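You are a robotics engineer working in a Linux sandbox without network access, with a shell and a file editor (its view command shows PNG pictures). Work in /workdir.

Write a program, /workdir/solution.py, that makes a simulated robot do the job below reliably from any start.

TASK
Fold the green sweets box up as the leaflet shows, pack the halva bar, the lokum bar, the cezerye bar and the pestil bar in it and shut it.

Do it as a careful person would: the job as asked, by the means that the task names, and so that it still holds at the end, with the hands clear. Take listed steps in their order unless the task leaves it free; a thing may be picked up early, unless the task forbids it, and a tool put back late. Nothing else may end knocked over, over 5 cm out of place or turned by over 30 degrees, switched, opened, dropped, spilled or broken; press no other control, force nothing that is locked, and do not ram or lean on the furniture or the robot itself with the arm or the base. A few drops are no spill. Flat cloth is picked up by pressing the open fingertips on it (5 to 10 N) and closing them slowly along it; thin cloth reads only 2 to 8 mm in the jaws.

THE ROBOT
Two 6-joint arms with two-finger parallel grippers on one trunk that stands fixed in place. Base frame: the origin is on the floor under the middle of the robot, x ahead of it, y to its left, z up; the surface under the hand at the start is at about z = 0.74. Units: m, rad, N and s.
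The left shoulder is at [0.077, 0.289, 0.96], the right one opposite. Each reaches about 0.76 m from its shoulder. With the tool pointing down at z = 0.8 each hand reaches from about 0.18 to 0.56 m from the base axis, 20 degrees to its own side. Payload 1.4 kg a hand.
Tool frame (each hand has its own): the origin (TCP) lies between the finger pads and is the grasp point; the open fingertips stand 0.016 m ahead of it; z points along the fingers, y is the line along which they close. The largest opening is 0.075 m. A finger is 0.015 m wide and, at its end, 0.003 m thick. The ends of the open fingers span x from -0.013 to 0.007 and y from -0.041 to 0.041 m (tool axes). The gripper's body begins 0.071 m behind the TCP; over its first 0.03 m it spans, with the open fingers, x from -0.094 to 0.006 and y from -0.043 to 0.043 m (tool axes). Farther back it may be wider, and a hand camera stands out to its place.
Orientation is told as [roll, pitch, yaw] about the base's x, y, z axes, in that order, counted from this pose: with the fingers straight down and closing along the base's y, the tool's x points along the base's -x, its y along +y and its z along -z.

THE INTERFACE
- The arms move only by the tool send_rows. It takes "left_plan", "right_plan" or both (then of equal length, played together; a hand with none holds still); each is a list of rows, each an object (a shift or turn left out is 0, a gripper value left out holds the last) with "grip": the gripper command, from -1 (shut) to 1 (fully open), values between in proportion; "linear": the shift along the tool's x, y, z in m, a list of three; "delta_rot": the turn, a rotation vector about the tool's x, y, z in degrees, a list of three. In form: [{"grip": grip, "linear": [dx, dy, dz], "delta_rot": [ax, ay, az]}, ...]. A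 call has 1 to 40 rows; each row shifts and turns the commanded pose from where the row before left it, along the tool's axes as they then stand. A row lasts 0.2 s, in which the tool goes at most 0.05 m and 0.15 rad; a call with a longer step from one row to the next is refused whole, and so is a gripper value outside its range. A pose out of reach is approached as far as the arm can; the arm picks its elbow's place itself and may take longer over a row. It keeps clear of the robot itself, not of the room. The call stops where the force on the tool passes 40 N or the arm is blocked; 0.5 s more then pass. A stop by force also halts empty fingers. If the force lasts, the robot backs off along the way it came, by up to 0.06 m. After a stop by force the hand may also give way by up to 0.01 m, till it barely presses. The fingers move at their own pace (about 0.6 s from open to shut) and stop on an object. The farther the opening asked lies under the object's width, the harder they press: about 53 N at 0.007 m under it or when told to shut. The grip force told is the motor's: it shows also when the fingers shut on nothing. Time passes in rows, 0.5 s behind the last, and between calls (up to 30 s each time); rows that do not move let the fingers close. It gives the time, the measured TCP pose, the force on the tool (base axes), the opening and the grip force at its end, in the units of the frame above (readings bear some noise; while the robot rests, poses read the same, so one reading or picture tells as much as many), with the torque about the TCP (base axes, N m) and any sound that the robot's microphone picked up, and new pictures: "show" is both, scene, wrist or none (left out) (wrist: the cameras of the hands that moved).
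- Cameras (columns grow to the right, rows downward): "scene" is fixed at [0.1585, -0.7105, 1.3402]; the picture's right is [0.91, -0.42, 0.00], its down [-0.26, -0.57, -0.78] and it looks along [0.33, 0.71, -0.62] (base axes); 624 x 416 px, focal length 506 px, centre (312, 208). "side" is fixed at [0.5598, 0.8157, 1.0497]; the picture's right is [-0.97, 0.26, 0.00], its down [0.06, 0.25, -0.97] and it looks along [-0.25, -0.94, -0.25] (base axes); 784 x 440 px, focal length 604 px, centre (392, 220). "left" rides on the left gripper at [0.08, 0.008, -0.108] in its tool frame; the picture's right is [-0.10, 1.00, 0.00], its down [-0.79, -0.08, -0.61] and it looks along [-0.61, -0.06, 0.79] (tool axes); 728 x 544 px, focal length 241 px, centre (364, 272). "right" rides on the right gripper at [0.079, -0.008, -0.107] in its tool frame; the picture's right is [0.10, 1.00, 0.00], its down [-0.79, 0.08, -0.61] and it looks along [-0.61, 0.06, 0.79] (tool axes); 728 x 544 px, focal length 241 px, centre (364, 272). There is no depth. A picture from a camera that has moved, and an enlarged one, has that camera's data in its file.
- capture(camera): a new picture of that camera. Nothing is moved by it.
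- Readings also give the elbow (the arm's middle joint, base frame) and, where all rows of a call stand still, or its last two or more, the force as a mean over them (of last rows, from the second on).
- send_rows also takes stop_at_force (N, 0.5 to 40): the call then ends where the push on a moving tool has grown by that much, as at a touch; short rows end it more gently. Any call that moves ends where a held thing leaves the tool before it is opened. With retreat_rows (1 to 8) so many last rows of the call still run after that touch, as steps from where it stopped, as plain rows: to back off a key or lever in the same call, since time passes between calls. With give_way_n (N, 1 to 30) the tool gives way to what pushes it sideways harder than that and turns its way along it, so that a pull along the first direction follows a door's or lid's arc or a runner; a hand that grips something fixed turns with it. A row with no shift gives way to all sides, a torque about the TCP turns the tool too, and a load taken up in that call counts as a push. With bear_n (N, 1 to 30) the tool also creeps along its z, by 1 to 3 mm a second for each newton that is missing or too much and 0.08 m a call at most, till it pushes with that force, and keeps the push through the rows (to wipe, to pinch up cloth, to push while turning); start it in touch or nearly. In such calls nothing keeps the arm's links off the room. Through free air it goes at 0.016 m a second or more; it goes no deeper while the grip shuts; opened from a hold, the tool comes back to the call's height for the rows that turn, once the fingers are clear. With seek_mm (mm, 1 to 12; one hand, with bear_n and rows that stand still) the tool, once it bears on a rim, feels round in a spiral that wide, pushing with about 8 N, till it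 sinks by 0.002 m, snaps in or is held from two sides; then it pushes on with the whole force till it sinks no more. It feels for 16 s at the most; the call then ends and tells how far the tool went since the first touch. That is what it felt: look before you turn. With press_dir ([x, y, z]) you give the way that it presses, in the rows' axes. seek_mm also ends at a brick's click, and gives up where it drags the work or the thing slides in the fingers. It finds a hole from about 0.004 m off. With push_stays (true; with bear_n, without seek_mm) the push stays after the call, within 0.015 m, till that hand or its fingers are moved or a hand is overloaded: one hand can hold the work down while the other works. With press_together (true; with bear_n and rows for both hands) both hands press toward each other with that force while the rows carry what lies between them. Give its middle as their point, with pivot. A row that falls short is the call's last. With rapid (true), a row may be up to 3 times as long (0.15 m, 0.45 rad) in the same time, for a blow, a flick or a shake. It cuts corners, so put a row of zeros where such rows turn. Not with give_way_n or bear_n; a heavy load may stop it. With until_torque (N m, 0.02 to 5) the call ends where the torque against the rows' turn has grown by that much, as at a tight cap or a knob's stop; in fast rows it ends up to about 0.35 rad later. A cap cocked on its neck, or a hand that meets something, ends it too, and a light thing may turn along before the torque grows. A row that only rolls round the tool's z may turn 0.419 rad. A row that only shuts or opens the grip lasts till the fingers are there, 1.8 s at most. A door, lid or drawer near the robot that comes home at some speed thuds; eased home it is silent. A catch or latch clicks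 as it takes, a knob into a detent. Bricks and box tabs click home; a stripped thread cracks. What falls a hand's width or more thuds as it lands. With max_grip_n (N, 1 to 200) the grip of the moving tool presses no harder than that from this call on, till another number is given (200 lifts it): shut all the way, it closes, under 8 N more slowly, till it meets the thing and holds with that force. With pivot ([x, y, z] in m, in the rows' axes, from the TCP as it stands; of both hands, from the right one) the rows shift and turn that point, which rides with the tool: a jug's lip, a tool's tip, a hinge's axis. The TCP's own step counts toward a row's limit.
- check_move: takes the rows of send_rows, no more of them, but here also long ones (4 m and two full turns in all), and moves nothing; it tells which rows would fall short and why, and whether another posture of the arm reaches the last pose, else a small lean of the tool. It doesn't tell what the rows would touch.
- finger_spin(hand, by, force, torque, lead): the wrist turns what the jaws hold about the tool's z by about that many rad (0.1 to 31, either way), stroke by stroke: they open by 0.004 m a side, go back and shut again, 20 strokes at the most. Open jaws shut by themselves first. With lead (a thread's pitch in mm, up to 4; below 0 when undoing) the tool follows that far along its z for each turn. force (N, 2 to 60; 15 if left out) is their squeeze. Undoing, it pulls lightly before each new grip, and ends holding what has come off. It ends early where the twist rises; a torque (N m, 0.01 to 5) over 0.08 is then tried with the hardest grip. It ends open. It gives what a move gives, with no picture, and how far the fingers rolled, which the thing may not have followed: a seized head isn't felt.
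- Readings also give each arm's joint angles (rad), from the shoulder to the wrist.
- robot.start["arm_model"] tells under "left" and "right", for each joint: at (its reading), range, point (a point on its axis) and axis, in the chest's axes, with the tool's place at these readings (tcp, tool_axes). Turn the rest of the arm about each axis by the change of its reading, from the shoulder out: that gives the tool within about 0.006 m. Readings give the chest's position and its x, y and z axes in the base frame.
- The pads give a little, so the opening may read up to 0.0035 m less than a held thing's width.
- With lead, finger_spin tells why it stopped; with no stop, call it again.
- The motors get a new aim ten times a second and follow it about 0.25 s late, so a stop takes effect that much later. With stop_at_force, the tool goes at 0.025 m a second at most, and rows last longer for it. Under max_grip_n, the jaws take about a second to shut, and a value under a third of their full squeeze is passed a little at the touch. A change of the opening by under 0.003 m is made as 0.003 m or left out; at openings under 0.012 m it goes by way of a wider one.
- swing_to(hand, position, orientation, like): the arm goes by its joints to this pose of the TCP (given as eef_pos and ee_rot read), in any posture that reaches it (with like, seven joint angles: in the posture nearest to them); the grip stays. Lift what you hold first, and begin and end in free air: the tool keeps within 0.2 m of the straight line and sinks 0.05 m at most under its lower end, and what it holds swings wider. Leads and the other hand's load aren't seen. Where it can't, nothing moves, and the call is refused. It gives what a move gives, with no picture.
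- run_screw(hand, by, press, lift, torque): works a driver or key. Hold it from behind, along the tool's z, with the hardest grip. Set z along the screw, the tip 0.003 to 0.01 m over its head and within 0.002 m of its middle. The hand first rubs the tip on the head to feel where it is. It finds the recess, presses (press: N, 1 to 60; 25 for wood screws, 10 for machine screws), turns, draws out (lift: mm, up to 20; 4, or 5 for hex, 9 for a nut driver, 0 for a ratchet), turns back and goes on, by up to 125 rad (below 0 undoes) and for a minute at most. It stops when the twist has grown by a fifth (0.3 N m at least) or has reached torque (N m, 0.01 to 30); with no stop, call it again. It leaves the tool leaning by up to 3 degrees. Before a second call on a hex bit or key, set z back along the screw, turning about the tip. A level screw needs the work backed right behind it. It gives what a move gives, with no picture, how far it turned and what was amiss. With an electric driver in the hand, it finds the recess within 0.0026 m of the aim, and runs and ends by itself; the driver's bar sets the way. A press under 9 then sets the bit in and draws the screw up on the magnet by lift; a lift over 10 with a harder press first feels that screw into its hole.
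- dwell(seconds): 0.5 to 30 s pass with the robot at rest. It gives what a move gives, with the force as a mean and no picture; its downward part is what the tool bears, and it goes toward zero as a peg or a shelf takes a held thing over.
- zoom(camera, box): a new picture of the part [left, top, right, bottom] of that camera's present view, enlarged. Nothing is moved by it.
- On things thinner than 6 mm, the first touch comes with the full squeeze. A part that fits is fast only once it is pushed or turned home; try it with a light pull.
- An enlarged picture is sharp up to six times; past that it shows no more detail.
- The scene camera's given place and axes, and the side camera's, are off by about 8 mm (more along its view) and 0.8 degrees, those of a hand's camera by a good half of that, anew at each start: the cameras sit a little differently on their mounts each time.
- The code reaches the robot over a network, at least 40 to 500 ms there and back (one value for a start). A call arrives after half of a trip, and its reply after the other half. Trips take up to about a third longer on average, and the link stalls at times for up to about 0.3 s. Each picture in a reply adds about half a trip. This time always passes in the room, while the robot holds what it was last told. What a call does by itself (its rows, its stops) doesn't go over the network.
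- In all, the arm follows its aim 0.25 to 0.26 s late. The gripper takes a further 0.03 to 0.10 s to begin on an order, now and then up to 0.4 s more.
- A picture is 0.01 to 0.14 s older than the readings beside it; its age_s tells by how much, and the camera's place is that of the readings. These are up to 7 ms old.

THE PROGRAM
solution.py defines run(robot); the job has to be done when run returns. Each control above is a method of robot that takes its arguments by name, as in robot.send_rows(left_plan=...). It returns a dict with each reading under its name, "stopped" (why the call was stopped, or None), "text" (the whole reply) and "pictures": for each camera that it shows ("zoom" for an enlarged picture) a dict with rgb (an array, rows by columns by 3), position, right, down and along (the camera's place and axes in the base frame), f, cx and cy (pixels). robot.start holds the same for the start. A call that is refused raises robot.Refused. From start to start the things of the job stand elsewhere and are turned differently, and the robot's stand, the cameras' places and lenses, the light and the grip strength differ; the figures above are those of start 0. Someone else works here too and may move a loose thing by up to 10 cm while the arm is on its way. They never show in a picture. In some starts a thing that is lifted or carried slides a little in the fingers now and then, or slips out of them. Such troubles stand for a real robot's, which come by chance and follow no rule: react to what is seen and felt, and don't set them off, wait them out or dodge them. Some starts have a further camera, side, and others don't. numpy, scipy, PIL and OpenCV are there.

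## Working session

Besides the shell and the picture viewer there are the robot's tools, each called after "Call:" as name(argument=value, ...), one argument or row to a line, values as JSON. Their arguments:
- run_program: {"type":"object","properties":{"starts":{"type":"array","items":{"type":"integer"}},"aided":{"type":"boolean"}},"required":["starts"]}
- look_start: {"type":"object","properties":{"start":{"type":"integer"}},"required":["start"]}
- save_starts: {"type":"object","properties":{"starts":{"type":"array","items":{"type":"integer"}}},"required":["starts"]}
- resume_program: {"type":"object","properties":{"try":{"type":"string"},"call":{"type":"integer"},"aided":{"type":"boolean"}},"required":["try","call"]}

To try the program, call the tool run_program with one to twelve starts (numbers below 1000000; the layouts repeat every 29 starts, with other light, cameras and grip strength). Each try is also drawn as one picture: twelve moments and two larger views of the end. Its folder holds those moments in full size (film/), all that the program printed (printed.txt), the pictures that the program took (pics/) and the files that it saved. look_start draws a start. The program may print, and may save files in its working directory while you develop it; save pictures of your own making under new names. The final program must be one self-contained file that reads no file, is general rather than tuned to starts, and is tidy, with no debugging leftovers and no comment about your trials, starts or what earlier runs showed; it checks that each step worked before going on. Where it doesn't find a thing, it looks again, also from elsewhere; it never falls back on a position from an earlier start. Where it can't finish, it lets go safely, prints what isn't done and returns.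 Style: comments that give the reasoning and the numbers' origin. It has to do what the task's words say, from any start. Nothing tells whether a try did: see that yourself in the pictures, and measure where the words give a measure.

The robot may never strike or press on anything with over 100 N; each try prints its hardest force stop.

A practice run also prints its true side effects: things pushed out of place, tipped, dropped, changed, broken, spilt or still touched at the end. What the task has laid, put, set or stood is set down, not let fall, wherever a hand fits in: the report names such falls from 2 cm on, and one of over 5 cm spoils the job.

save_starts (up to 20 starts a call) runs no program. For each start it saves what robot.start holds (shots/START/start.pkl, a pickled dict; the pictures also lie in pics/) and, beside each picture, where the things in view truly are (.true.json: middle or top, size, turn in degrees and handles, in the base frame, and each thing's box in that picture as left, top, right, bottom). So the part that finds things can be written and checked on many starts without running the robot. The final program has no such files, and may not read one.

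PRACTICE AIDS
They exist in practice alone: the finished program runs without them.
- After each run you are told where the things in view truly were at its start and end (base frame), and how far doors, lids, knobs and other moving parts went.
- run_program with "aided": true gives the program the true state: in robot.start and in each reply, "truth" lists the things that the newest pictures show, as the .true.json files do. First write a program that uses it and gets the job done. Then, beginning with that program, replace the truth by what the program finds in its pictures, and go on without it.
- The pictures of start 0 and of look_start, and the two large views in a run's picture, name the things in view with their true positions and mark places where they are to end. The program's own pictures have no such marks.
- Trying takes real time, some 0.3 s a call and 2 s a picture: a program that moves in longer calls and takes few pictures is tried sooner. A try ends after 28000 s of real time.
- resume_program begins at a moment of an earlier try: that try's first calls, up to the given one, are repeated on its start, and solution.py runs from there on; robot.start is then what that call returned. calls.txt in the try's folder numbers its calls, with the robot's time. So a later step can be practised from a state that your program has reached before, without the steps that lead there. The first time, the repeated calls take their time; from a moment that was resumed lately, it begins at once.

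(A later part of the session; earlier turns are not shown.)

```bash
cd /workdir; cat dev/core.py dev/dbg.py dev/eye.py
```

```text
# ---------------------------------------------------------------- hands
HANDS = ('left', 'right')
TABLE = 0.74
TIP = np.array([0.0, 0.0, 0.016])
PEAK = np.array([0.006, 0.0, 0.0155])
OPEN = 0.075

def carried(pose, before, after):
    """Poses that have moved with the box."""
    Q = after.R @ before.R.T
    return after.pos + (pose[0] - before.pos) @ Q.T, Q @ pose[1]

class Key:
    """One step of a hand, for one variant or an array of them: the true pose, the jaws' opening, the state of the
    box then, and the force and torque that the hand exerts. `loads` lists (force, tool point at which it acts)."""
    def __init__(self, p, R, opening=0.0, box=None, loads=(), ask=None):
        self.p, self.R, self.opening, self.box = p, R, opening, box
        self.ask = opening if ask is None else ask
        self.cost = 0.0
        self.into = None          # the way into a panel that resists with an unknown force
        self.rise = 0.0           # how steeply the finger has to rise with that panel's edge
        self.grip = None          # the force that the jaws are to be limited to from here on
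        self.least = 0.0          # the opening under which the jaws have missed what they should hold
        self.push = np.zeros(p.shape[:-1] + (6,))
        for force, point in loads:
            self.push[..., :3] += force
            self.push[..., 3:] += np.cross(apply(R, point), force)
    def one(self):
        key = Key(self.p[0], self.R[0], self.opening, self.box, ask=self.ask)
        key.push, key.into, key.rise, key.least, key.grip = self.push[0], self.into, self.rise, self.least, self.grip
        return key
    def plus(self, force):
        key = Key(self.p, self.R, self.opening, self.box, [(force, TIP)], self.ask)
        key.push += self.push
        return key
    def carried(self, before, after):
        """The same step when the box is at another place."""
        key = Key(*carried((self.p, self.R), before, after), self.opening, after.with_(self.box.ang), ask=self.ask)
        key.push = (self.push.reshape(-1, 3) @ before.R @ after.R.T).reshape(self.push.shape)
        return key
    def following(self, box):
        """The same step when the box has slid a little."""
        key = copy.copy(self)
        key.p, key.box = self.p + box.pos - self.box.pos, Box(box.pos, self.box.R, self.box.ang)
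        return key
    def off(self, shift, opening=None, box=None):
        """The same pose, shifted and without load."""
        return Key(self.p + shift, self.R, self.opening if opening is None else opening, box or self.box)

class Hand:
    load = NO_LOAD                    # balls round what it carries, in tool axes
    def __init__(self, start, name):
        self.name, self.chain = name, Chain(start, name)
        self.q = self.chain.q0.copy()
        self.slack = np.zeros(6)      # side of the gear play that each joint rests on, -1 to 1
        self.read(start)
        self.cmd = self.q.copy()      # joint angles of the commanded pose
        self.sense = np.zeros(6)      # side of the friction band that the command is on
        self.band = np.array([[-6, -25, -26, -14, -10, -11], [6, 25, 10, 17, 10, 11]]) / 1000
        self.aim = self.q.copy()      # joint angles wanted at the end of the last move
        self.push = np.zeros(6)       # force and torque about the TCP that it is to exert
        self.extra = np.zeros(3)      # the part of that force which makes up for a panel's resistance
        self.opening = OPEN
        self.holds = None             # the panel that it presses on the table
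        self.err = np.zeros(24)
    def read(self, r):
        self.stands_at(np.array(r[self.name + '_eef_pos'], float), rot_of(r[self.name + '_ee_rot']), np.array(r[self.name + '_joint angles'], float)[JOINTS])
        self.force = np.array(r[self.name + '_ft_force'], float)
        self.width = float(r[self.name + '_grip_width'])
    def stands_at(self, p_read, R_read, q):
        """The pose is told more finely than the joint angles, so these are fitted to it."""
        self.p_read, self.R_read = p_read, R_read
        p, R, J = self.chain.jac(q)
        q = q + np.linalg.solve(J.T @ J + 1e-5 * np.eye(6), J.T @ np.r_[p_read - p, lg(R_read @ R.T)])
        self.travel = np.abs(q - self.q)
        self.slack = np.clip(self.slack + (q - self.q) / 0.012, -1, 1)
        self.q = q
    def true(self, q=None, err=None, slack=None):
        q = self.q if q is None else q
        e = self.err if err is None else err
        slack = self.slack if slack is None else slack
        p, R = self.chain.fk(q + e[:6] + e[6:12] * slack)
        return p + e[12:15] + R @ e[18:21], rv(e[15:18]) @ R
    def camera(self, err=None):
        e = self.err if err is None else err
        p, R = self.true(err=e)
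        Q = rv(e[21:24])
        return p + R @ (PEAK + Q @ (self.eye[0] - PEAK)), R @ Q @ self.eye[1]
    def key(self, q=None):
        s = Key(*self.true(q), self.width, ask=self.opening)
        s.push = self.push
        return s
    def tip(self, point=TIP):
        p, R = self.true()
        return p + R @ point
    def solve(self, p, R, slack):
        """Joint readings at which the hand truly has this pose."""
        e = self.err
        shift = e[:6] + e[6:12] * slack
        q, room, _ = self.chain.ik(p - e[12:15] - R @ e[18:21], rv(-e[15:18]) @ R)
        return q - shift, room
    def command(self, q, sense, push):
        lo, hi = self.band
        q = self.chain.loaded(q, push) if np.any(push) else q
        return np.clip(q + (lo + hi) / 2 + sense * (hi - lo) / 2, self.chain.lo + 0.01, self.chain.hi - 0.01)
    def told(self, p, R, push):
        """Roughly the pose that is commanded when the hand truly has this one."""
        return self.chain.fk(self.command(self.solve(p, R, 0)[0], 0, push))
    def learn(self, before):
        """A move against next to no force shows how far each joint trails its command."""
        miss = self.aim - self.q
        for j in np.flatnonzero((np.abs(self.sense) == 1) & (((self.q - before) * self.sense > 0.004) | (miss * self.sense > 0))):
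            self.band[int(self.sense[j] > 0), j] += 0.5 * np.clip(miss[j], -0.012, 0.012)
        middle, half = np.clip(self.band.mean(0), -0.04, 0.04), np.clip((self.band[1] - self.band[0]) / 2, 0.002, 0.05)
        self.band = np.array([middle - half, middle + half])
    def follow(self, poses, pushes):
        """Commands that lead the hand through true poses, each a friction band ahead of the joints."""
        out, slack = [], self.slack.copy()
        if not np.any(self.push):
            self.aim = self.q
        for i, (p, R) in enumerate(poses):
            q, room = self.solve(p, R, slack)
            if room < 0:
                note('out of reach', self.name, np.round(p, 3), round(room, 3))
            slack = np.clip(slack + (q - self.aim) / 0.012, -1, 1)
            self.sense = np.clip(self.sense + (q - self.aim) / 0.002, -1, 1)
            self.aim = q
            self.push = np.array(pushes[i], float)
            out.append(self.command(q, self.sense, self.push))
        return out
    def rows(self, commands):
        out = []
        for q in commands:
            (p0, Ra), (p1, Rb) = self.chain.fk(self.cmd), self.chain.fk(q)
            w = lg(Ra.T @ Rb)
            n = int(max(np.linalg.norm(p1 - p0) / 0.049, np.linalg.norm(w) / 0.148)) + 1
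            for i in range(n):
                out.append({'linear': ((Ra @ rv(w * i / n)).T @ (p1 - p0) / n).tolist(), 'delta_rot': np.degrees(w / n).tolist()})
            self.cmd = q
        return out

def between(a, b, point=TIP, step=0.02, turn=6.0, least=1):
    """Poses from a (left out) to b that move the given tool point along a straight line."""
    (pa, Ra), (pb, Rb) = a, b
    ta, tb, w = pa + Ra @ point, pb + Rb @ point, lg(Rb @ Ra.T)
    n = max(least, int(max(np.linalg.norm(tb - ta) / step, np.degrees(np.linalg.norm(w)) / turn)) + 1)
    out = []
    for u in np.arange(1, n + 1) / n:
        R = rv(u * w) @ Ra
        out.append((ta + u * (tb - ta) - R @ point, R))
    return out

def pose_at(P, R, point=TIP):
    return np.asarray(P, float) - R @ point, R

FINE = (0.012, 0.006, 0.003, 0.002, 0.0015)      # how far from its expected place an edge is sought, round by round
WIDE = (0.03, 0.02) + FINE
class World:
    """The robot and one Kalman filter over the box, both arms' errors and the fixed cameras' errors."""
    NB = 4 + len(HINGES)
    def __init__(self, robot):
        self.robot, self.last = robot, robot.start
        self.hands = {h: Hand(robot.start, h) for h in HANDS}
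        self.fixed = {c: View(p) for c, p in robot.start['pictures'].items() if c not in HANDS}
        self.cam_err = {c: np.zeros(6) for c in self.fixed}
        sd = [0.05, 0.05, 0.002, 0.3] + [0.002] * len(HINGES)
        self.slot = {}
        for h, hand in self.hands.items():
            v = View(robot.start['pictures'][h])
            hand.eye = hand.mount = (v.pos - hand.p_read) @ hand.R_read, hand.R_read.T @ v.R
            self.slot[h] = slice(len(sd), len(sd) + 24)
            sd += [0.015, 0.015, 0.02, 0.035, 0.035, 0.035] + [0.004, 0.003, 0.003, 0.008, 0.008, 0.012] + LOCAL_SD + [0.004] * 3 + [0.007] * 3
        for c in self.fixed:
            self.slot[c] = slice(len(sd), len(sd) + 6)
            sd += [0.01] * 3 + [0.012] * 3
        self.P = np.diag(np.square(sd))
        self.cameras = [*HANDS, *self.fixed]
        self.box, self.table = None, None
        self.things = {}              # blocks round the leaflet and the bars that lie outside the box
        self.packed = {}              # the place across the box (mm) of each bar in it
        self.free = set()             # the creases that have been worked and aren't locked, so that they may move
        self.clicks, self.slipped = 0, False
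        self.tries = Counter()        # how often each step has been tried
        self.whim = 0.0               # how much chance counts in the choice of a stroke
    def took(self, r):
        self.last = r
        for h, hand in self.hands.items():
            before = hand.tip()
            hand.read(r)
            if hand.holds:
                # The fingertip grips the card better than the table does, so it moves only along with the box.
                self.box = Box(self.box.pos + (hand.tip() - before) * [1, 1, 0], self.box.R, self.box.ang)
            keep = np.exp(-np.linalg.norm(hand.travel) / 0.6)
            k = np.arange(12, 18) + self.slot[h].start
            hand.err[12:18] *= keep
            self.P[k] *= keep
            self.P[:, k] *= keep
            self.P[k, k] += (1 - keep ** 2) * np.square(LOCAL_SD)
        return r
    def play(self, commands, opening=None, rest=2, **options):
        plans = {h: self.hands[h].rows(c) for h, c in commands.items()}
        for h, w in (opening or {}).items():
            w = np.atleast_1d(w)
            self.hands[h].opening = w[-1]
            plans[h] = plans.get(h) or [{} for _ in w]
            for i, width in enumerate(w):
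                plans[h][i * len(plans[h]) // len(w)]['grip'] = float(np.clip(2 * width / OPEN - 1, -1, 1))
        n = max(map(len, plans.values())) + rest
        for i in range(0, n, 40):
            part = {h + '_plan': [dict(row) for row in (p + [{'linear': [0, 0, 0]}] * n)[i:min(n, i + 40)]] for h, p in plans.items()}
            r = self.took(self.robot.send_rows(**part, **options))
            if any(w in r['text'] for w in ('click','thud','crack')): note('SOUND',self.robot.n,[l for l in r['text'].split('\n') if any(w in l for w in ('click','thud','crack'))])
            self.clicks += r['text'].count('click')
            self.slipped = 'left the tool' in (r['stopped'] or '')
            # A row that falls short does no harm if the arm catches up by the last one.
            short = ' '.join(re.findall(r'out of reach[^:]*: row ([\d ]+)', r['text'])).split()
            if short: note('SHORT', [l[-120:] for l in r['text'].split('\n') if 'reach' in l])
            if r['stopped'] or str(min(n - i, 40)) in short:
                note('STOP', r['stopped'] and r['stopped'][:70], [r[h + '_ft_force'] for h in HANDS])
                # A stop makes the measured poses the commanded ones, so a hand that holds the box down has to press anew.
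                for h, hand in self.hands.items():
                    if r['stopped'] or h in plans:
                        push, hand.cmd, hand.aim, hand.push = hand.push, hand.q.copy(), hand.q.copy(), np.zeros(6)
                        if hand.holds and h not in plans and self.slipped:
                            self.took(self.robot.send_rows(**{h + '_plan': hand.rows(hand.follow([hand.true()] * 2, [push / 2, push]))}))
                return False
        return True
    def shift_state(self, dx):
        b = self.box
        self.box = Box(b.pos + dx[:3], axis_turn((0, 0, 1), dx[3]) @ b.R, {n: b.ang[n] + np.degrees(d) for n, d in zip(HINGES, dx[4:])})
        for h, hand in self.hands.items():
            hand.err += dx[self.slot[h]]
        for c in self.fixed:
            self.cam_err[c] += dx[self.slot[c]]
    def loosen(self, shift, turn, creases=0.0):
        """The box may have shifted (m) and turned, and its free creases may have moved (degrees), by about this much."""
        creases = np.radians(creases) * np.array([n in self.free for n in HINGES])
        self.P[:self.NB, :self.NB] += np.diag(np.square(np.r_[shift, shift, 0, np.radians(turn), creases]))
    def pin(self, angles):
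        """Creases that are locked at known angles."""
        k = [4 + HINGES.index(n) for n in angles]
        self.box, self.free = self.box.with_(angles), self.free - set(angles)
        self.P[k], self.P[:, k], self.P[k, k] = 0, 0, 0.01 ** 2
    def place_view(self, camera, pic):
        """The view at its corrected place, and how that place depends on the filter's state."""
        v = View(pic)
        H = np.zeros((6, len(self.P)))
        if camera in self.hands:
            hand = self.hands[camera]
            R = v.R @ hand.mount[1].T
            hand.stands_at(v.pos - R @ hand.mount[0], R, hand.q)
            v.pos, v.R = hand.camera()
            for j in range(24):
                p, R = hand.camera(hand.err + 1e-5 * np.eye(24)[j])
                H[:, self.slot[camera].start + j] = np.r_[p - v.pos, lg(R @ v.R.T)] / 1e-5
            v.noise = [0.0003] * 3 + [0.002] * 3
        else:
            e = self.cam_err[camera]
            v.pos, v.R = self.fixed[camera].pos + e[:3], rv(e[3:]) @ self.fixed[camera].R
            H[:, self.slot[camera]] = np.eye(6)
            v.noise = [0.0003] * 3 + [0.0002] * 3
        v.H, v.camera = H, camera
        balls = [shape_of(self, h) for h in HANDS]
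        v.balls = np.concatenate([b[0][0] for b in balls]), np.concatenate([b[2] for b in balls])
        v.range, v.green = np.linalg.norm(v.pos - self.box.pos), np.clip(v.feat[..., 0] / 0.1, -1, 1) * unhidden(v)
        return v
    def trial(self, views, guesses, reaches=FINE, moved=0.0):
        """The state fitted to pictures from the best of some guesses at the box, which may have `moved` that far unseen."""
        P = self.P + np.diag(np.square(np.r_[moved, moved, 0, 5 * moved, np.zeros(len(self.P) - 4)]))
        H = np.vstack([np.eye(self.NB, len(P))] + [v.H for v in views])
        S = H @ P @ H.T + np.diag(np.square([1e-5] * self.NB + sum((v.noise for v in views), [])))
        K, trials = P @ H.T @ np.linalg.inv(S), []
        for box in guesses:
            placed_views = [copy.copy(v) for v in views]
            z, S_after, good, seen, fitted = fit(box, placed_views, S, reaches)
            trials.append(SimpleNamespace(box=box, z=z, step=K @ z, P=P - K @ (S - S_after) @ K.T, good=good, seen=seen, fitted=fitted, views=placed_views, moved=moved,
                                          score=good.sum() - 0.3 * seen.sum() + 0.15 * green_covered(fitted, placed_views), share=good.sum() / max(seen.sum(), 60)))
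        return max(trials, key=lambda t: t.score + 4 * (t is trials[0]))
    def accept(self, trial, views):
        self.box, self.P = trial.box, (trial.P + trial.P.T) / 2
        self.shift_state(trial.step)
        for v, d in zip(views, trial.z[self.NB:].reshape(-1, 6)):
            v.pos, v.R = v.pos + d[:3], rv(d[3:]) @ v.R
LOCAL_SD = [0.0015] * 3 + [0.006] * 3

def fit(box, views, prior, reaches):
    """The step of the box's pose, its creases and each camera's pose that makes the outlines match."""
    nb = World.NB
    x = np.zeros(len(prior))
    stiffness = np.linalg.inv(prior)
    first = [(v.pos.copy(), v.R.copy()) for v in views]
    def place(x):
        for i, (v, (p, R)) in enumerate(zip(views, first)):
            d = x[nb + 6 * i:nb + 6 * i + 6]
            v.pos, v.R = p + d[:3], rv(d[3:]) @ R
        return Box(box.pos + x[:3], axis_turn((0, 0, 1), x[3]) @ box.R, {n: box.ang[n] + np.degrees(d) for n, d in zip(HINGES, x[4:])})
    for reach in reaches:
        b = place(x)
        Rs, ts = b.frames()
        rs, Js, ws, noises, panels, seen = [], [], [], [], [], []
        for i, v in enumerate(views):
            e = visible_edges(v, (Rs, ts))
            off, w = find_edges(v, e, reach)
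            m = w > 0
            k, scale = E_PANEL[e['k'][m]], e['scale'][m]
            P = ts[k] + np.einsum('nij,nj->ni', Rs[k], e['flat'][m])
            q, n = (P - v.pos) @ v.R, e['normal'][m]
            g = np.c_[n, -np.sum(n * q[:, :2], 1) / q[:, 2]] @ v.R.T    # metres across the edge per metre of the point
            J = np.zeros((len(P), len(x)))
            J[:, :3], J[:, 3] = g, np.cross(P - b.pos, g)[:, 2]
            for j, name in enumerate(HINGES):
                R, t = Rs[j + 1], ts[j + 1]
                J[:, 4 + j] = RIDES[j + 1, k] * (np.cross(P - t - R @ PANELS[name]['pivot'], g) @ (R @ PANELS[name]['axis']))
            J[:, nb + 6 * i:nb + 6 * i + 6] = -np.c_[g, np.cross(P - v.pos, g)]
            rs.append(-off[m] / scale), Js.append(J), ws.append(w[m]), noises.append(np.hypot(0.0005, 0.7 / scale))
            panels.append(k), seen.append(E_PANEL[e['k']])
        r, J, weight, noise, panel, seen = map(np.concatenate, (rs, Js, ws, noises, panels, seen))
        dx = np.zeros(len(x))
        for width in (reach, reach / 2, reach / 4, reach / 4):
            c = np.maximum(width, noise)
            w = 0.5 * weight / (1 + ((r + J @ dx) / c) ** 2) ** 2 / c ** 2
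            A = J.T @ (J * w[:, None]) + stiffness
            dx = -np.linalg.solve(A, J.T @ (w * r) + stiffness @ x)
        x += dx
    good = np.abs(r + J @ dx) < 1.5 * noise
    return x, np.linalg.inv(A), np.bincount(panel[good], minlength=len(NAMES)), np.bincount(seen, minlength=len(NAMES)), place(x)

def green_covered(box, views):
    """The area of green that the box covers in the pictures, less that of other colours, in squares of 4 mm."""
    total = 0
    for v in views:
        step = max(0.004 * v.f / v.range, 3)
        uv = np.stack(np.meshgrid(*[np.arange(0, n, step) for n in v.size]), -1).reshape(-1, 2).astype(int)
        uv = uv[first_hit(box.frames(), v.pos, v.rays(uv))[1] >= 0]
        total += v.green[uv[:, 1], uv[:, 0]].sum() * (step * v.range / v.f / 0.004) ** 2
    return total

def _rides():
    M = np.eye(len(NAMES))
    for i, n in enumerate(NAMES[1:], 1):
        M[:, i] += M[:, NAMES.index(PANELS[n]['parent'])]
    return M
RIDES = _rides()   # RIDES[a, b] is 1 where panel b moves with crease a
TRUE={'front wall':'front','wall top':'top','inner wall':'inner','back wall':'back','lid':'lid','lid flap':'flap','left side':'side-','right side':'side+','left front ear':'fear-','right front ear':'fear+','left back ear':'bear-','right back ear':'bear+','left lid wing':'wing-','right lid wing':'wing+'}
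def true_box(truth,prev=None):
    T={t['name']:t for t in truth}
    b=T['green sweets box']; ang=dict(prev.ang) if prev else {}
    for n,t in T.items():
        if n[17:] in TRUE: ang[TRUE[n[17:]]]=t['now']
    B=Box([*b['centre'][:2],0.7415],Rz(b['yaw']),ang); B.tilt=b.get('tilt'); B.z=b['centre'][2]
    B.known=[TRUE[n[17:]] for n in T if n[17:] in TRUE]
    return B
def draw(box,view,name=None,extra=None,up=1):
    im=cv2.resize(view.rgb[:,:,::-1].copy(),None,fx=up,fy=up,interpolation=cv2.INTER_CUBIC)
    e=visible_edges(view,box.frames())
    off,w=find_edges(view,e,0.002)
    for uv,ww,o,sc in zip(e['uv'],w,off,e['scale']):
        cv2.circle(im,tuple(np.round(((uv+0.5)*up-0.5)*16).astype(int).tolist()),16,(0,255,255) if ww>0 and abs(o)<max(1,0.001*sc) else (0,0,255),-1,cv2.LINE_AA,4)
    for P in (extra if extra is not None else []):
        uv=view.project(P)[0]; cv2.circle(im,tuple(np.round(((uv+0.5)*up-0.5)*16).astype(int).tolist()),32,(255,0,255),-1,cv2.LINE_AA,4)
    if name: cv2.imwrite(name,im)
    return im
def loadpic(f):
    import json
    p=json.load(open(f[:-4]+'.json')); p['rgb']=cv2.imread(f)[:,:,::-1].copy(); return p
LOG=open('log.txt','w')
def note(*a):
    print(*a,file=LOG,flush=True)
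def mm(v,k=1): return np.round(np.asarray(v)*1000,k).tolist()
np.set_printoptions(suppress=True,linewidth=200)

# ---------------------------------------------------------------- where each hand's camera sits
def _finger_outline():
    """Points (tool axes, y from the pad) round the end of a finger, as its own camera sees it."""
    line = np.array([(-18.5, 0, 0.2), (-9.1, 0, 10.2), (-5.3, 0, 15.5), (5.5, 0, 15.7), (6, 2.7, 15.3), (6, 6.9, -9.5), (6, 11, -19.5)]) / 1000
    parts = [(a + u * (b - a), b - a) for a, b, n in zip(line, line[1:], (6, 4, 8, 4, 16, 6)) for u in (np.arange(n) + 0.5) / n]
    return map(np.array, zip(*parts))
OUTLINE, OUTLINE_DIR = _finger_outline()

def pick(image, uv):
    uv = uv.astype(np.float32)
    return cv2.remap(image, uv[..., 0], uv[..., 1], cv2.INTER_LINEAR, borderMode=cv2.BORDER_REPLICATE)

def find_eye(hand, pic):
    """The camera's place on the hand that makes both fingertips match the picture, and the worse tip's match (0 to 1)."""
    v = View(pic)
    v.pos, v.R = hand.mount
    rgb = cv2.GaussianBlur(v.rgb.astype(np.float32), (0, 0), 0.7)
    fingers = []
    for s in (-1, 1):
        P = (OUTLINE + [0, hand.width / 2, 0]) * [1, s, 1]
        t = v.project(P + 0.01 * OUTLINE_DIR * [1, s, 1])[0] - v.project(P)[0]
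        inside = np.array([(-0.012, s * (hand.width / 2 + y), -0.025) for y in np.linspace(-0.004, 0.016, 15)])
        colours = pick(rgb, v.project(inside[None])[0])[0]
        d = np.log((rgb + 12) / (np.median(colours[np.argsort(np.ptp(colours, axis=1))[:7]], 0) + 12))
        # The finger is dark grey: whatever has a colour, or is much brighter, isn't finger.
        other_colour = np.tanh(3 * np.ptp(d, axis=2) + 0.7 * np.maximum(d.mean(2) - 0.2, 0))
        fingers.append((P, s * np.c_[t[:, 1], -t[:, 0]] / np.linalg.norm(t, axis=1, keepdims=True), other_colour))
    shift = np.zeros(3)
    for span, count in ((0.012, 19), (0.002, 9), (0.002, 9), (0.0005, 7)):
        coarse = span > 0.01
        shifts = shift + (np.array(grid(*[np.linspace(-span, span, count)] * 3)).T * [1, 1, 2]) @ v.R.T
        gap = v.f * (0.009 if coarse else 0.003)
        scores = []
        for P, normal, image in fingers:
            uv = v.project(P - shifts[:, None])[0]
            step = pick(image if coarse else rgb, uv + gap * normal) - pick(image if coarse else rgb, uv - gap * normal)
            scores.append((step if coarse else np.sqrt(np.linalg.norm(step, axis=-1))).mean(1))
        k = np.argmax(scores[0] + scores[1])
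        shift, match = shifts[k], min(s[k] for s in scores) if coarse else match
    return v.pos + shift, match
```

```bash
cd /workdir; sed -n 1,290p dev/fold.py
```

```text
# ---------------------------------------------------------------- a fingertip on a panel
def _finger_edges():
    """Points along the four long edges of a finger: x, y from the pad, z."""
    up = np.r_[np.arange(0, 0.016, 0.001), np.arange(0.016, 0.047, 0.002)]
    thick = 0.0025 + 0.17 * up + 0.25 * np.maximum(up - 0.026, 0)
    front, rear = 0 * up + 0.006, -0.0053 - 0.85 * up
    return np.concatenate([np.c_[x, y, TIP[2] - up] for x, y in ((front, 0 * up), (front, thick), (rear, 0 * up), (rear, 0.0013 + thick / 2))])
FINGER_EDGES = _finger_edges()
SHUT_EDGES = np.r_[FINGER_EDGES, FINGER_EDGES * [1, -1, 1]]

def within(name, uv):
    """Whether points in the flat blank's axes lie on a panel (its convex hull)."""
    ring = cv2.convexHull(PANELS[name]['outline'].astype(np.float32))[:, 0].astype(float)
    t = np.roll(ring, -1, 0) - ring
    return np.all(uv @ np.c_[t[:, 1], -t[:, 0]].T <= np.sum(ring * np.c_[t[:, 1], -t[:, 0]], 1) + 1e-7, -1)

def normal(box, name, face=-1):
    return face * box.frames()[0][NAMES.index(name)][:, 2]

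def way_off(box, name, face=-1):
    """The way off a panel's face: along its normal, but never down into the table."""
    away = normal(box, name, face)
    away[2] = max(away[2], 0)
    return away / np.linalg.norm(away)

def touch(box, name, spot, R, opening, face=-1, finger=None):
    """TCP places, one for each R, at which a fingertip lies on a face of a panel (-1: the box's outside) at `spot` (mm).
    Where the finger's shank meets the panel's edge first, it stays that much short.
    `finger` is the side (+-1 along the tool's y) of the one that touches, if the jaws are open.
    Also gives the places of contact in the flat blank's axes."""
    Rs, ts = box.frames()
    Rp, t = Rs[NAMES.index(name)], ts[NAMES.index(name)]
    if finger is None:
        rays, tip = SHUT_EDGES @ R.transpose(0, 2, 1), R @ TIP
    else:
        side = np.stack([1 + 0 * finger, finger, 1 + 0 * finger], -1)[:, None]
        rays = ((FINGER_EDGES + [0, opening / 2, 0]) * side) @ R.transpose(0, 2, 1)
        tip = R @ TIP + R[..., 1] * finger[:, None] * opening / 2
    p = box.at(*spot, 0, name) - tip
    # The tip stays a centimetre under the panel's highest edge, so that this can't slip off it.
    brim = (PANELS[name]['outline'] @ Rp[2, :2]).max() + t[2]
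    away = way_off(box, name, face)
    p[:, 2] = np.maximum(np.minimum(p[:, 2], brim - 0.010 - 0.1 * min(brim - TABLE, 0.04) + 0.022 * away[2] - tip[:, 2]), box.pos[2] - rays[..., 2].min(1))
    local, d = (p[:, None] + rays - t) @ Rp, away @ Rp
    shift = (face * CARD / 2 - local[..., 2]) / d[2]
    hits = local[..., :2] + shift[..., None] * d[:2]
    shift = np.where(within(name, hits), shift, 0)
    return p + shift.max(1)[:, None] * away, hits[np.arange(len(p)), shift.argmax(1)]

def lever(name, uv):
    """How far points of a panel are from its crease."""
    x, y, _ = PANELS[name]['axis']
    return np.abs((uv - PANELS[name]['pivot'][:2]) @ [-y, x])

# A crease bent this far (degrees) ... keeps this much; past about 115 degrees it is crushed and keeps more.
PEAKS, KEPT = (0, 12, 42, 106, 138, 160), (0, 0, 17, 56, 78, 90)
def keeps(peak):
    return np.interp(peak, PEAKS, KEPT)

def turns(angles, axis):
    return rv(np.radians(angles)[:, None] * np.eye(3)[axis])

# ---------------------------------------------------------------- strokes
def joined(parts):
    return sum(parts.values(), []) if isinstance(parts, dict) else parts

class Stroke:
    """A move in many variants. keys(box, k) lists its steps for the variants k, in named parts if it has any; the first
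    and last are in free air. `touching` names the panels that the fingers are meant to meet."""
    def __init__(self, box, keys, cost, touching):
        steps = joined(keys(box, np.arange(len(cost))))
        self.box, self.keys, self.touching = box, keys, touching
        self.limit = dict.fromkeys(HANDS, 2.0)     # the ease that something else allows each hand and variant
        self.held = len(steps)                     # for how many steps the other hand holds the box
        self.helper = None                         # the stroke that it does after that
        self.cost = cost + np.max([s.cost + 0 * cost for s in steps], 0)
        hardest = int(np.argmax([np.abs(s.push).max() for s in steps]))
        self.samples = [steps[i] for i in sorted({*np.linspace(0, len(steps) - 1, 9).astype(int), 1, hardest})]
        # How well the hand clears the box itself is the same wherever the box lies.
        self.bound = np.full(len(cost), 1.3)
        for s in self.samples:
            k, balls = np.flatnonzero(self.bound > 0), hand_balls(s.opening)
            if len(k):
                c = s.p[k, None] + balls[:, :3] @ s.R[k].transpose(0, 2, 1)
                self.bound[k] = np.minimum(self.bound[k], clearance(c, balls[:, 3], panel_blocks(s.box), touching))
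    def rate(self, W, h, box, quick=False, most=60, mate=NOBODY):
        """The best variants for a hand, with their ease less their cost; reach sifts them before clearance does."""
        samples = [s if box is self.box else s.carried(self.box, box) for s in (self.samples[2::3] if quick else self.samples)]
        score = np.minimum(self.bound, self.limit[h])
        k = np.flatnonzero(score > 0.15)
        score = score[k]
        for step in ('reach', 'clearance'):
            for s in samples:
                if len(k):
                    new = (W.hands[h].chain.ik(s.p[k], s.R[k])[1] - 0.03) / 0.2 if step == 'reach' else ease(W, h, s.p[k], s.R[k], s.opening, s.box, mate, self.touching, 0.1, s.push[k])
                    score = np.minimum(score, new)
                    k, score = k[score > 0.15], score[score > 0.15]
            if step == 'reach' and mate is not NOBODY and len(k):
                s = samples[len(samples) // 2]
                score = np.minimum(score, ease(W, h, s.p[k], s.R[k], s.opening, s.box, mate, self.touching, 0.1, s.push[k]))
                k, score = k[score > 0.15], score[score > 0.15]
            order = np.argsort(self.cost[k] - score)
            if step == 'reach':
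                order = order[:150:3] if quick else order[:400]
            k, score = k[order], score[order]
        return [(worth, h, i) for worth, i in zip(score - self.cost[k], k[:most])]
    def steps(self, box, i):
        return [s.one() for s in joined(self.keys(box, np.array([i])))]
    def parts(self, box, i):
        return {name: [s.one() for s in part] for name, part in self.keys(box, np.array([i])).items()}

def sweep(W, h, steps):
    """The balls of an arm along a stroke."""
    return shape_of(W, h, [steps[j] for j in np.linspace(0, len(steps) - 1, 11).astype(int)])

def press_poses(W, h, places, states, mate, force):
    """Poses of the shut fingers on these places (listed best first), best first, each with its worth."""
    i, lean, toward, spin = grid(np.arange(len(places)), (12, 26, 38, 50), np.arange(0, 360, 30), np.arange(0, 360, 24))
    R = leaning(lean, toward, spin)
    p = np.array(places)[i] - apply(R, lowest_corner(R))
    cost = 0.002 * lean + 0.02 * i
    _, room, joints = W.hands[h].chain.ik(p, R)
    score = np.minimum((room - 0.03) / 0.2, 1.3)
    if len(mate[0]):
        # Crossed arms lock each other in: each wrist has to keep to its own side of the other.
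        apart = (joints[:, 1, 1, None] - mate[0][:, 4 - ARM_BALLS, 1]) * (1 if h == 'left' else -1)
        score = np.minimum(score, 0.4 + apart.min(1) / 0.1)
    for box, who in [(states[0], (mate[0][::max(1, len(mate[0]) - 1)], [], mate[2]))] + [(b, NOBODY) for b in states[1:]] + [(states[0], mate)]:
        k = np.flatnonzero(score > 0.15)
        k = k[np.argsort((cost - score)[k])]
        if who is mate:
            score[k[150:]], k = 0, k[:150]
        if len(k):
            score[k] = np.minimum(score[k], ease(W, h, p[k], R[k], 0.0, box, who, ROLL * int(places[0][2] > TABLE + 0.02), floor=0.15, push=np.r_[-force * UP, 0, 0, 0]))
    return [(score[k] - cost[k], (p[k], R[k])) for k in np.argsort(cost - score)[:4] if score[k] > 0.15]

def look_again(W, h):
    """A last look from a hand before it touches the box; if that has been moved, the stroke has to be planned anew."""
    before = W.box
    W.loosen(0.002, 1)
    look(W, [h])
    if max(np.linalg.norm(W.box.at(0, y) - before.at(0, y)) for y in (-100, 100)) > 0.025:
        raise Trouble('the box has moved')

def press(W, h, pose):
    """Come down on the box from just above, looking first, and keep it pressed on the table."""
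    before = W.box
    look_again(W, h)
    p, R = carried(pose, before, W.box)
    move(W, h, [Key(p + 0.004 * UP, R)] + [Key(p, R, loads=[(-u * HOLD * UP, TIP)]) for u in (0.2, 0.6, 1)])
    W.hands[h].holds = True

HOLD = 14.0
def pair(W, stroke, box, spots):
    """The best hand and variant for a stroke with the box at this place, and poses for the other hand on the spots."""
    options = sorted(sum((stroke.rate(W, h, box) for h in HANDS), []), reverse=True)
    best = -9, None, None, None
    for worth, h, i in options[:1] + options[2:40:7]:
        if worth < best[0] + 0.15:
            break
        if not spots:
            return worth, h, i, None
        steps = stroke.steps(box, i)
        if stroke.helper:
            worth = min(worth, max(stroke.helper.rate(W, other(h), box, mate=sweep(W, h, steps[stroke.held - 2:-5])), default=(-9,))[0])
        steps = steps[:stroke.held]
        states = [steps[j].box for j in np.linspace(0, len(steps) - 4, 6).astype(int)]
        poses = press_poses(W, other(h), [box.at(*s) for s in spots], states, sweep(W, h, steps), HOLD)
        if poses and min(worth, poses[0][0]) > best[0]:
            best = min(worth, poses[0][0]), h, i, poses
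    return best

# ---------------------------------------------------------------- sliding the box to where a stroke is easy
def shifted(box, d):
    """The box moved by x, y (m) and turned (degrees)."""
    return Box(box.pos + [d[0], d[1], 0], Rz(d[2]) @ box.R, box.ang)

def slide_path(W, d):
    """The steps of a slide, which turns the box before, while or after shifting it, or None. The box must
    meet nothing on the way, and its floor must stay where the table is known to be."""
    Rs, ts = W.box.frames()
    rim = (ts[E_PANEL] + apply(Rs[E_PANEL], E_POINT))[::3] - W.box.pos
    end = shifted(W.box, d)
    if any(cv2.pointPolygonTest(W.table, end.at(x, y)[:2].tolist(), False) < 0 for x in (-90, 90) for y in (-60, 60)):
        return None
    for corner in np.array([np.array(d) / 2, (d[0], d[1], 0), (0, 0, d[2])]):
        path = np.concatenate([np.linspace(a, b, int(np.abs((b - a) / [0.02, 0.02, 7]).max()) + 2) for a, b in ((0 * corner, corner), (corner, d))])
        points = np.array([W.box.pos + [x, y, 0] + rim @ Rz(turn).T for x, y, turn in path])
        gap = np.min([block_gap(points, 0, b).min(1) for b in (TRUNK['plate'], TRUNK['column'], *W.things.values())], 0)
        if gap.min() >= min(0.012, gap[0] - 0.001):
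            return path
    return None

def handles(box):
    """Places where the jaws can pinch a standing wall: panel, spot and the bearing of its outside."""
    out = [('side' + t, (s * 120, y), 90 - 90 * s) for t, s in SIDES for y in (0, -30, 30) if box.ang['side' + t] > 55]
    return out + [('front', (x, -90), -90) for x in (0, -40, 40) if min(box.ang[n] for n in ('front', 'top', 'inner')) > 80]

def drag_stroke(box, path):
    """The open fingertips press on the floor and take the box along, since they grip it twice as well as the table does."""
    out, side, flip = grid(np.arange(0, 180, 20), np.arange(-40, 41, 10), (90, -90))
    R_all = turns(out, 2) @ turns(side, 0) @ turns(flip, 2) @ R0
    def keys(box, k):
        def key(d, press, ahead=np.zeros(3)):
            b = shifted(box, d)
            R, pull = b.R @ R_all[k], 0.3 * ahead * [1, 1, 0] / (np.linalg.norm(ahead[:2]) + 0.001)
            return Key(b.at(0, 0, 1.5) - apply(R, lowest_corner(R) * [1, 0, 1]), R, 0.06, b, [(press * (pull - UP), TIP)])
        on = [key(path[0], press) for press in (2, 6, 12)] + [key(b, 12, b - a) for a, b in zip(path, path[1:])] + [key(path[-1], press) for press in (8, 2)]
        return [on[0].off(z * UP) for z in (0.025, 0.005)] + on + [on[-1].off(z * UP) for z in (0.006, 0.03)]
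    return Stroke(box, keys, 0.003 * np.abs(side), ())

def slide_stroke(box, path, only=None):
    """The jaws pinch a wall and take the box along, lifted a little so that they don't press it on the table."""
    grips = [g for g in handles(box) if only in (None, g[0])]
    if not grips:
        return drag_stroke(box, path)
    j, side, flip = grid(np.arange(len(grips)), np.arange(-40, 41, 10), (90, -90))
    out = np.array([g[2] for g in grips])[j]
    R_all = turns(out, 2) @ turns(side, 0) @ turns(flip, 2) @ R0
    def keys(box, k):
        def key(d, lift, opening):
            b = shifted(box, d)
            R = b.R @ R_all[k]
            return Key(np.array([b.at(*spot, 0, name) for name, spot, _ in grips])[j[k]] + lift * UP - R @ TIP, R, max(opening, 0.004), b, ask=opening)
        first = [key(path[0], 0.05, 0.034), key(path[0], 0, 0.034)] + [key(path[0], 0, 0)] * 5
        return first + [key(d, 0.004, 0) for d in path] + [key(path[-1], 0, 0)] + [key(path[-1], z, 0.034) for z in (0, 0, 0.05)]
    return Stroke(box, keys, 0.003 * np.abs(side) + 0.03 * (j % 3 > 0), [g[0] for g in grips] + ['top', 'inner'])

def better_place(W, stroke, spots, now):
    """The slide that makes a stroke easiest for the least effort, or None; found by sampling ever closer round the best."""
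    def effort(d):
        return 0.1 + 1.2 * np.hypot(d[0], d[1]) + 0.002 * abs(d[2])
    found = []
    for spread in (1, 1.5, 0.5, 0.3):
        middle = max(found)[1] if found and spread < 1 else np.r_[(np.array([0.38, 0]) - W.box.pos[:2]) / 2, 0]
        tries = middle + spread * RNG.normal(0, 1, (200, 3)) * [0.04, 0.06, 30]
        for d in itertools.islice((d for d in tries if slide_path(W, d) is not None), 20):
            b = shifted(W.box, d)
            worths = [max(stroke.rate(W, h, b, True), default=(-1,))[0] for h in HANDS]
            if stroke.helper:
                worths = np.minimum(worths, [max(stroke.helper.rate(W, other(h), b, True), default=(-1,))[0] for h in HANDS])
            if spots:
                far = [np.linalg.norm(b.pos[:2] - W.hands[other(h)].chain.foot[:2]) for h in HANDS]
                worths = np.minimum(worths, (0.64 - np.array(far)) / 0.1)
            found.append((min(max(worths), 1.0) - effort(d), tuple(d)))
    best = now, None
    for guess, d in sorted(found, reverse=True)[:8]:
        if guess > best[0] + 0.1:
            worth = min(pair(W, stroke, shifted(W.box, d), spots)[0], pair(W, slide_stroke(W.box, slide_path(W, d)), W.box, ())[0] + 0.4, 1.0) - effort(d)
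            best = max(best, (worth, d), key=lambda o: o[0])
    return best[1]

def slide(W, d):
    reached = perform(W, slide_stroke(W.box, slide_path(W, d)), may_slide=False, max_grip_n=20)
    W.box = reached.box.with_(W.box.ang)
    W.loosen(0.008, 3)
    observe(W)

def choose(W, stroke, spots=(), may_slide=True):
    """As `pair`, after sliding the box to a better place if that pays."""
    # Where a stroke has failed, variants with the hand turned otherwise get their chance.
    stroke.cost = stroke.cost + np.sum(stroke.samples[1].R * RNG.normal(0, W.whim, (3, 3)), (1, 2))
    worth, h, i, poses = pair(W, stroke, W.box, spots)
    for _ in range(3):
        d = better_place(W, stroke, spots, worth) if may_slide and worth < 0.55 else None
        if d is None:
            break
        note('SLIDE', round(worth, 2), np.round(d, 3))
        slide(W, d)
        worth, h, i, poses = pair(W, stroke, W.box, spots)
        if worth > 0.3:
            break
    note('READY', str(h), i, round(worth, 2))
    return worth, h, i, poses

def get_ready(W, stroke, spots=(), may_slide=True):
    """Bring one hand to the stroke's start and set the other on the floor at one of the spots. Gives hand and variant."""
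    _, h, i, poses = choose(W, stroke, spots, may_slide)
    if h is None:
        raise Trouble('out of reach')
    g, steps = other(h), stroke.steps(W.box, i)[:stroke.held]
    holder, mate = W.hands[g], sweep(W, h, steps)
    p, R = holder.true()
    stays = min(ease(W, g, p[None] + 0.004 * UP, R[None], holder.width, s.box, mate, ROLL * int(p[2] > TABLE + 0.04), push=holder.push)[0] for s in steps[::4])
    if spots and holder.holds and stays > 0.7 and min(np.linalg.norm(W.box.at(*s) - holder.tip()) for s in spots) < 0.025:
        way = find_way(W, h, (steps[0].p, steps[0].R), steps[0].opening)
        if way is not None:
            follow_way(W, h, way, steps[0].opening)
            return h, i
```

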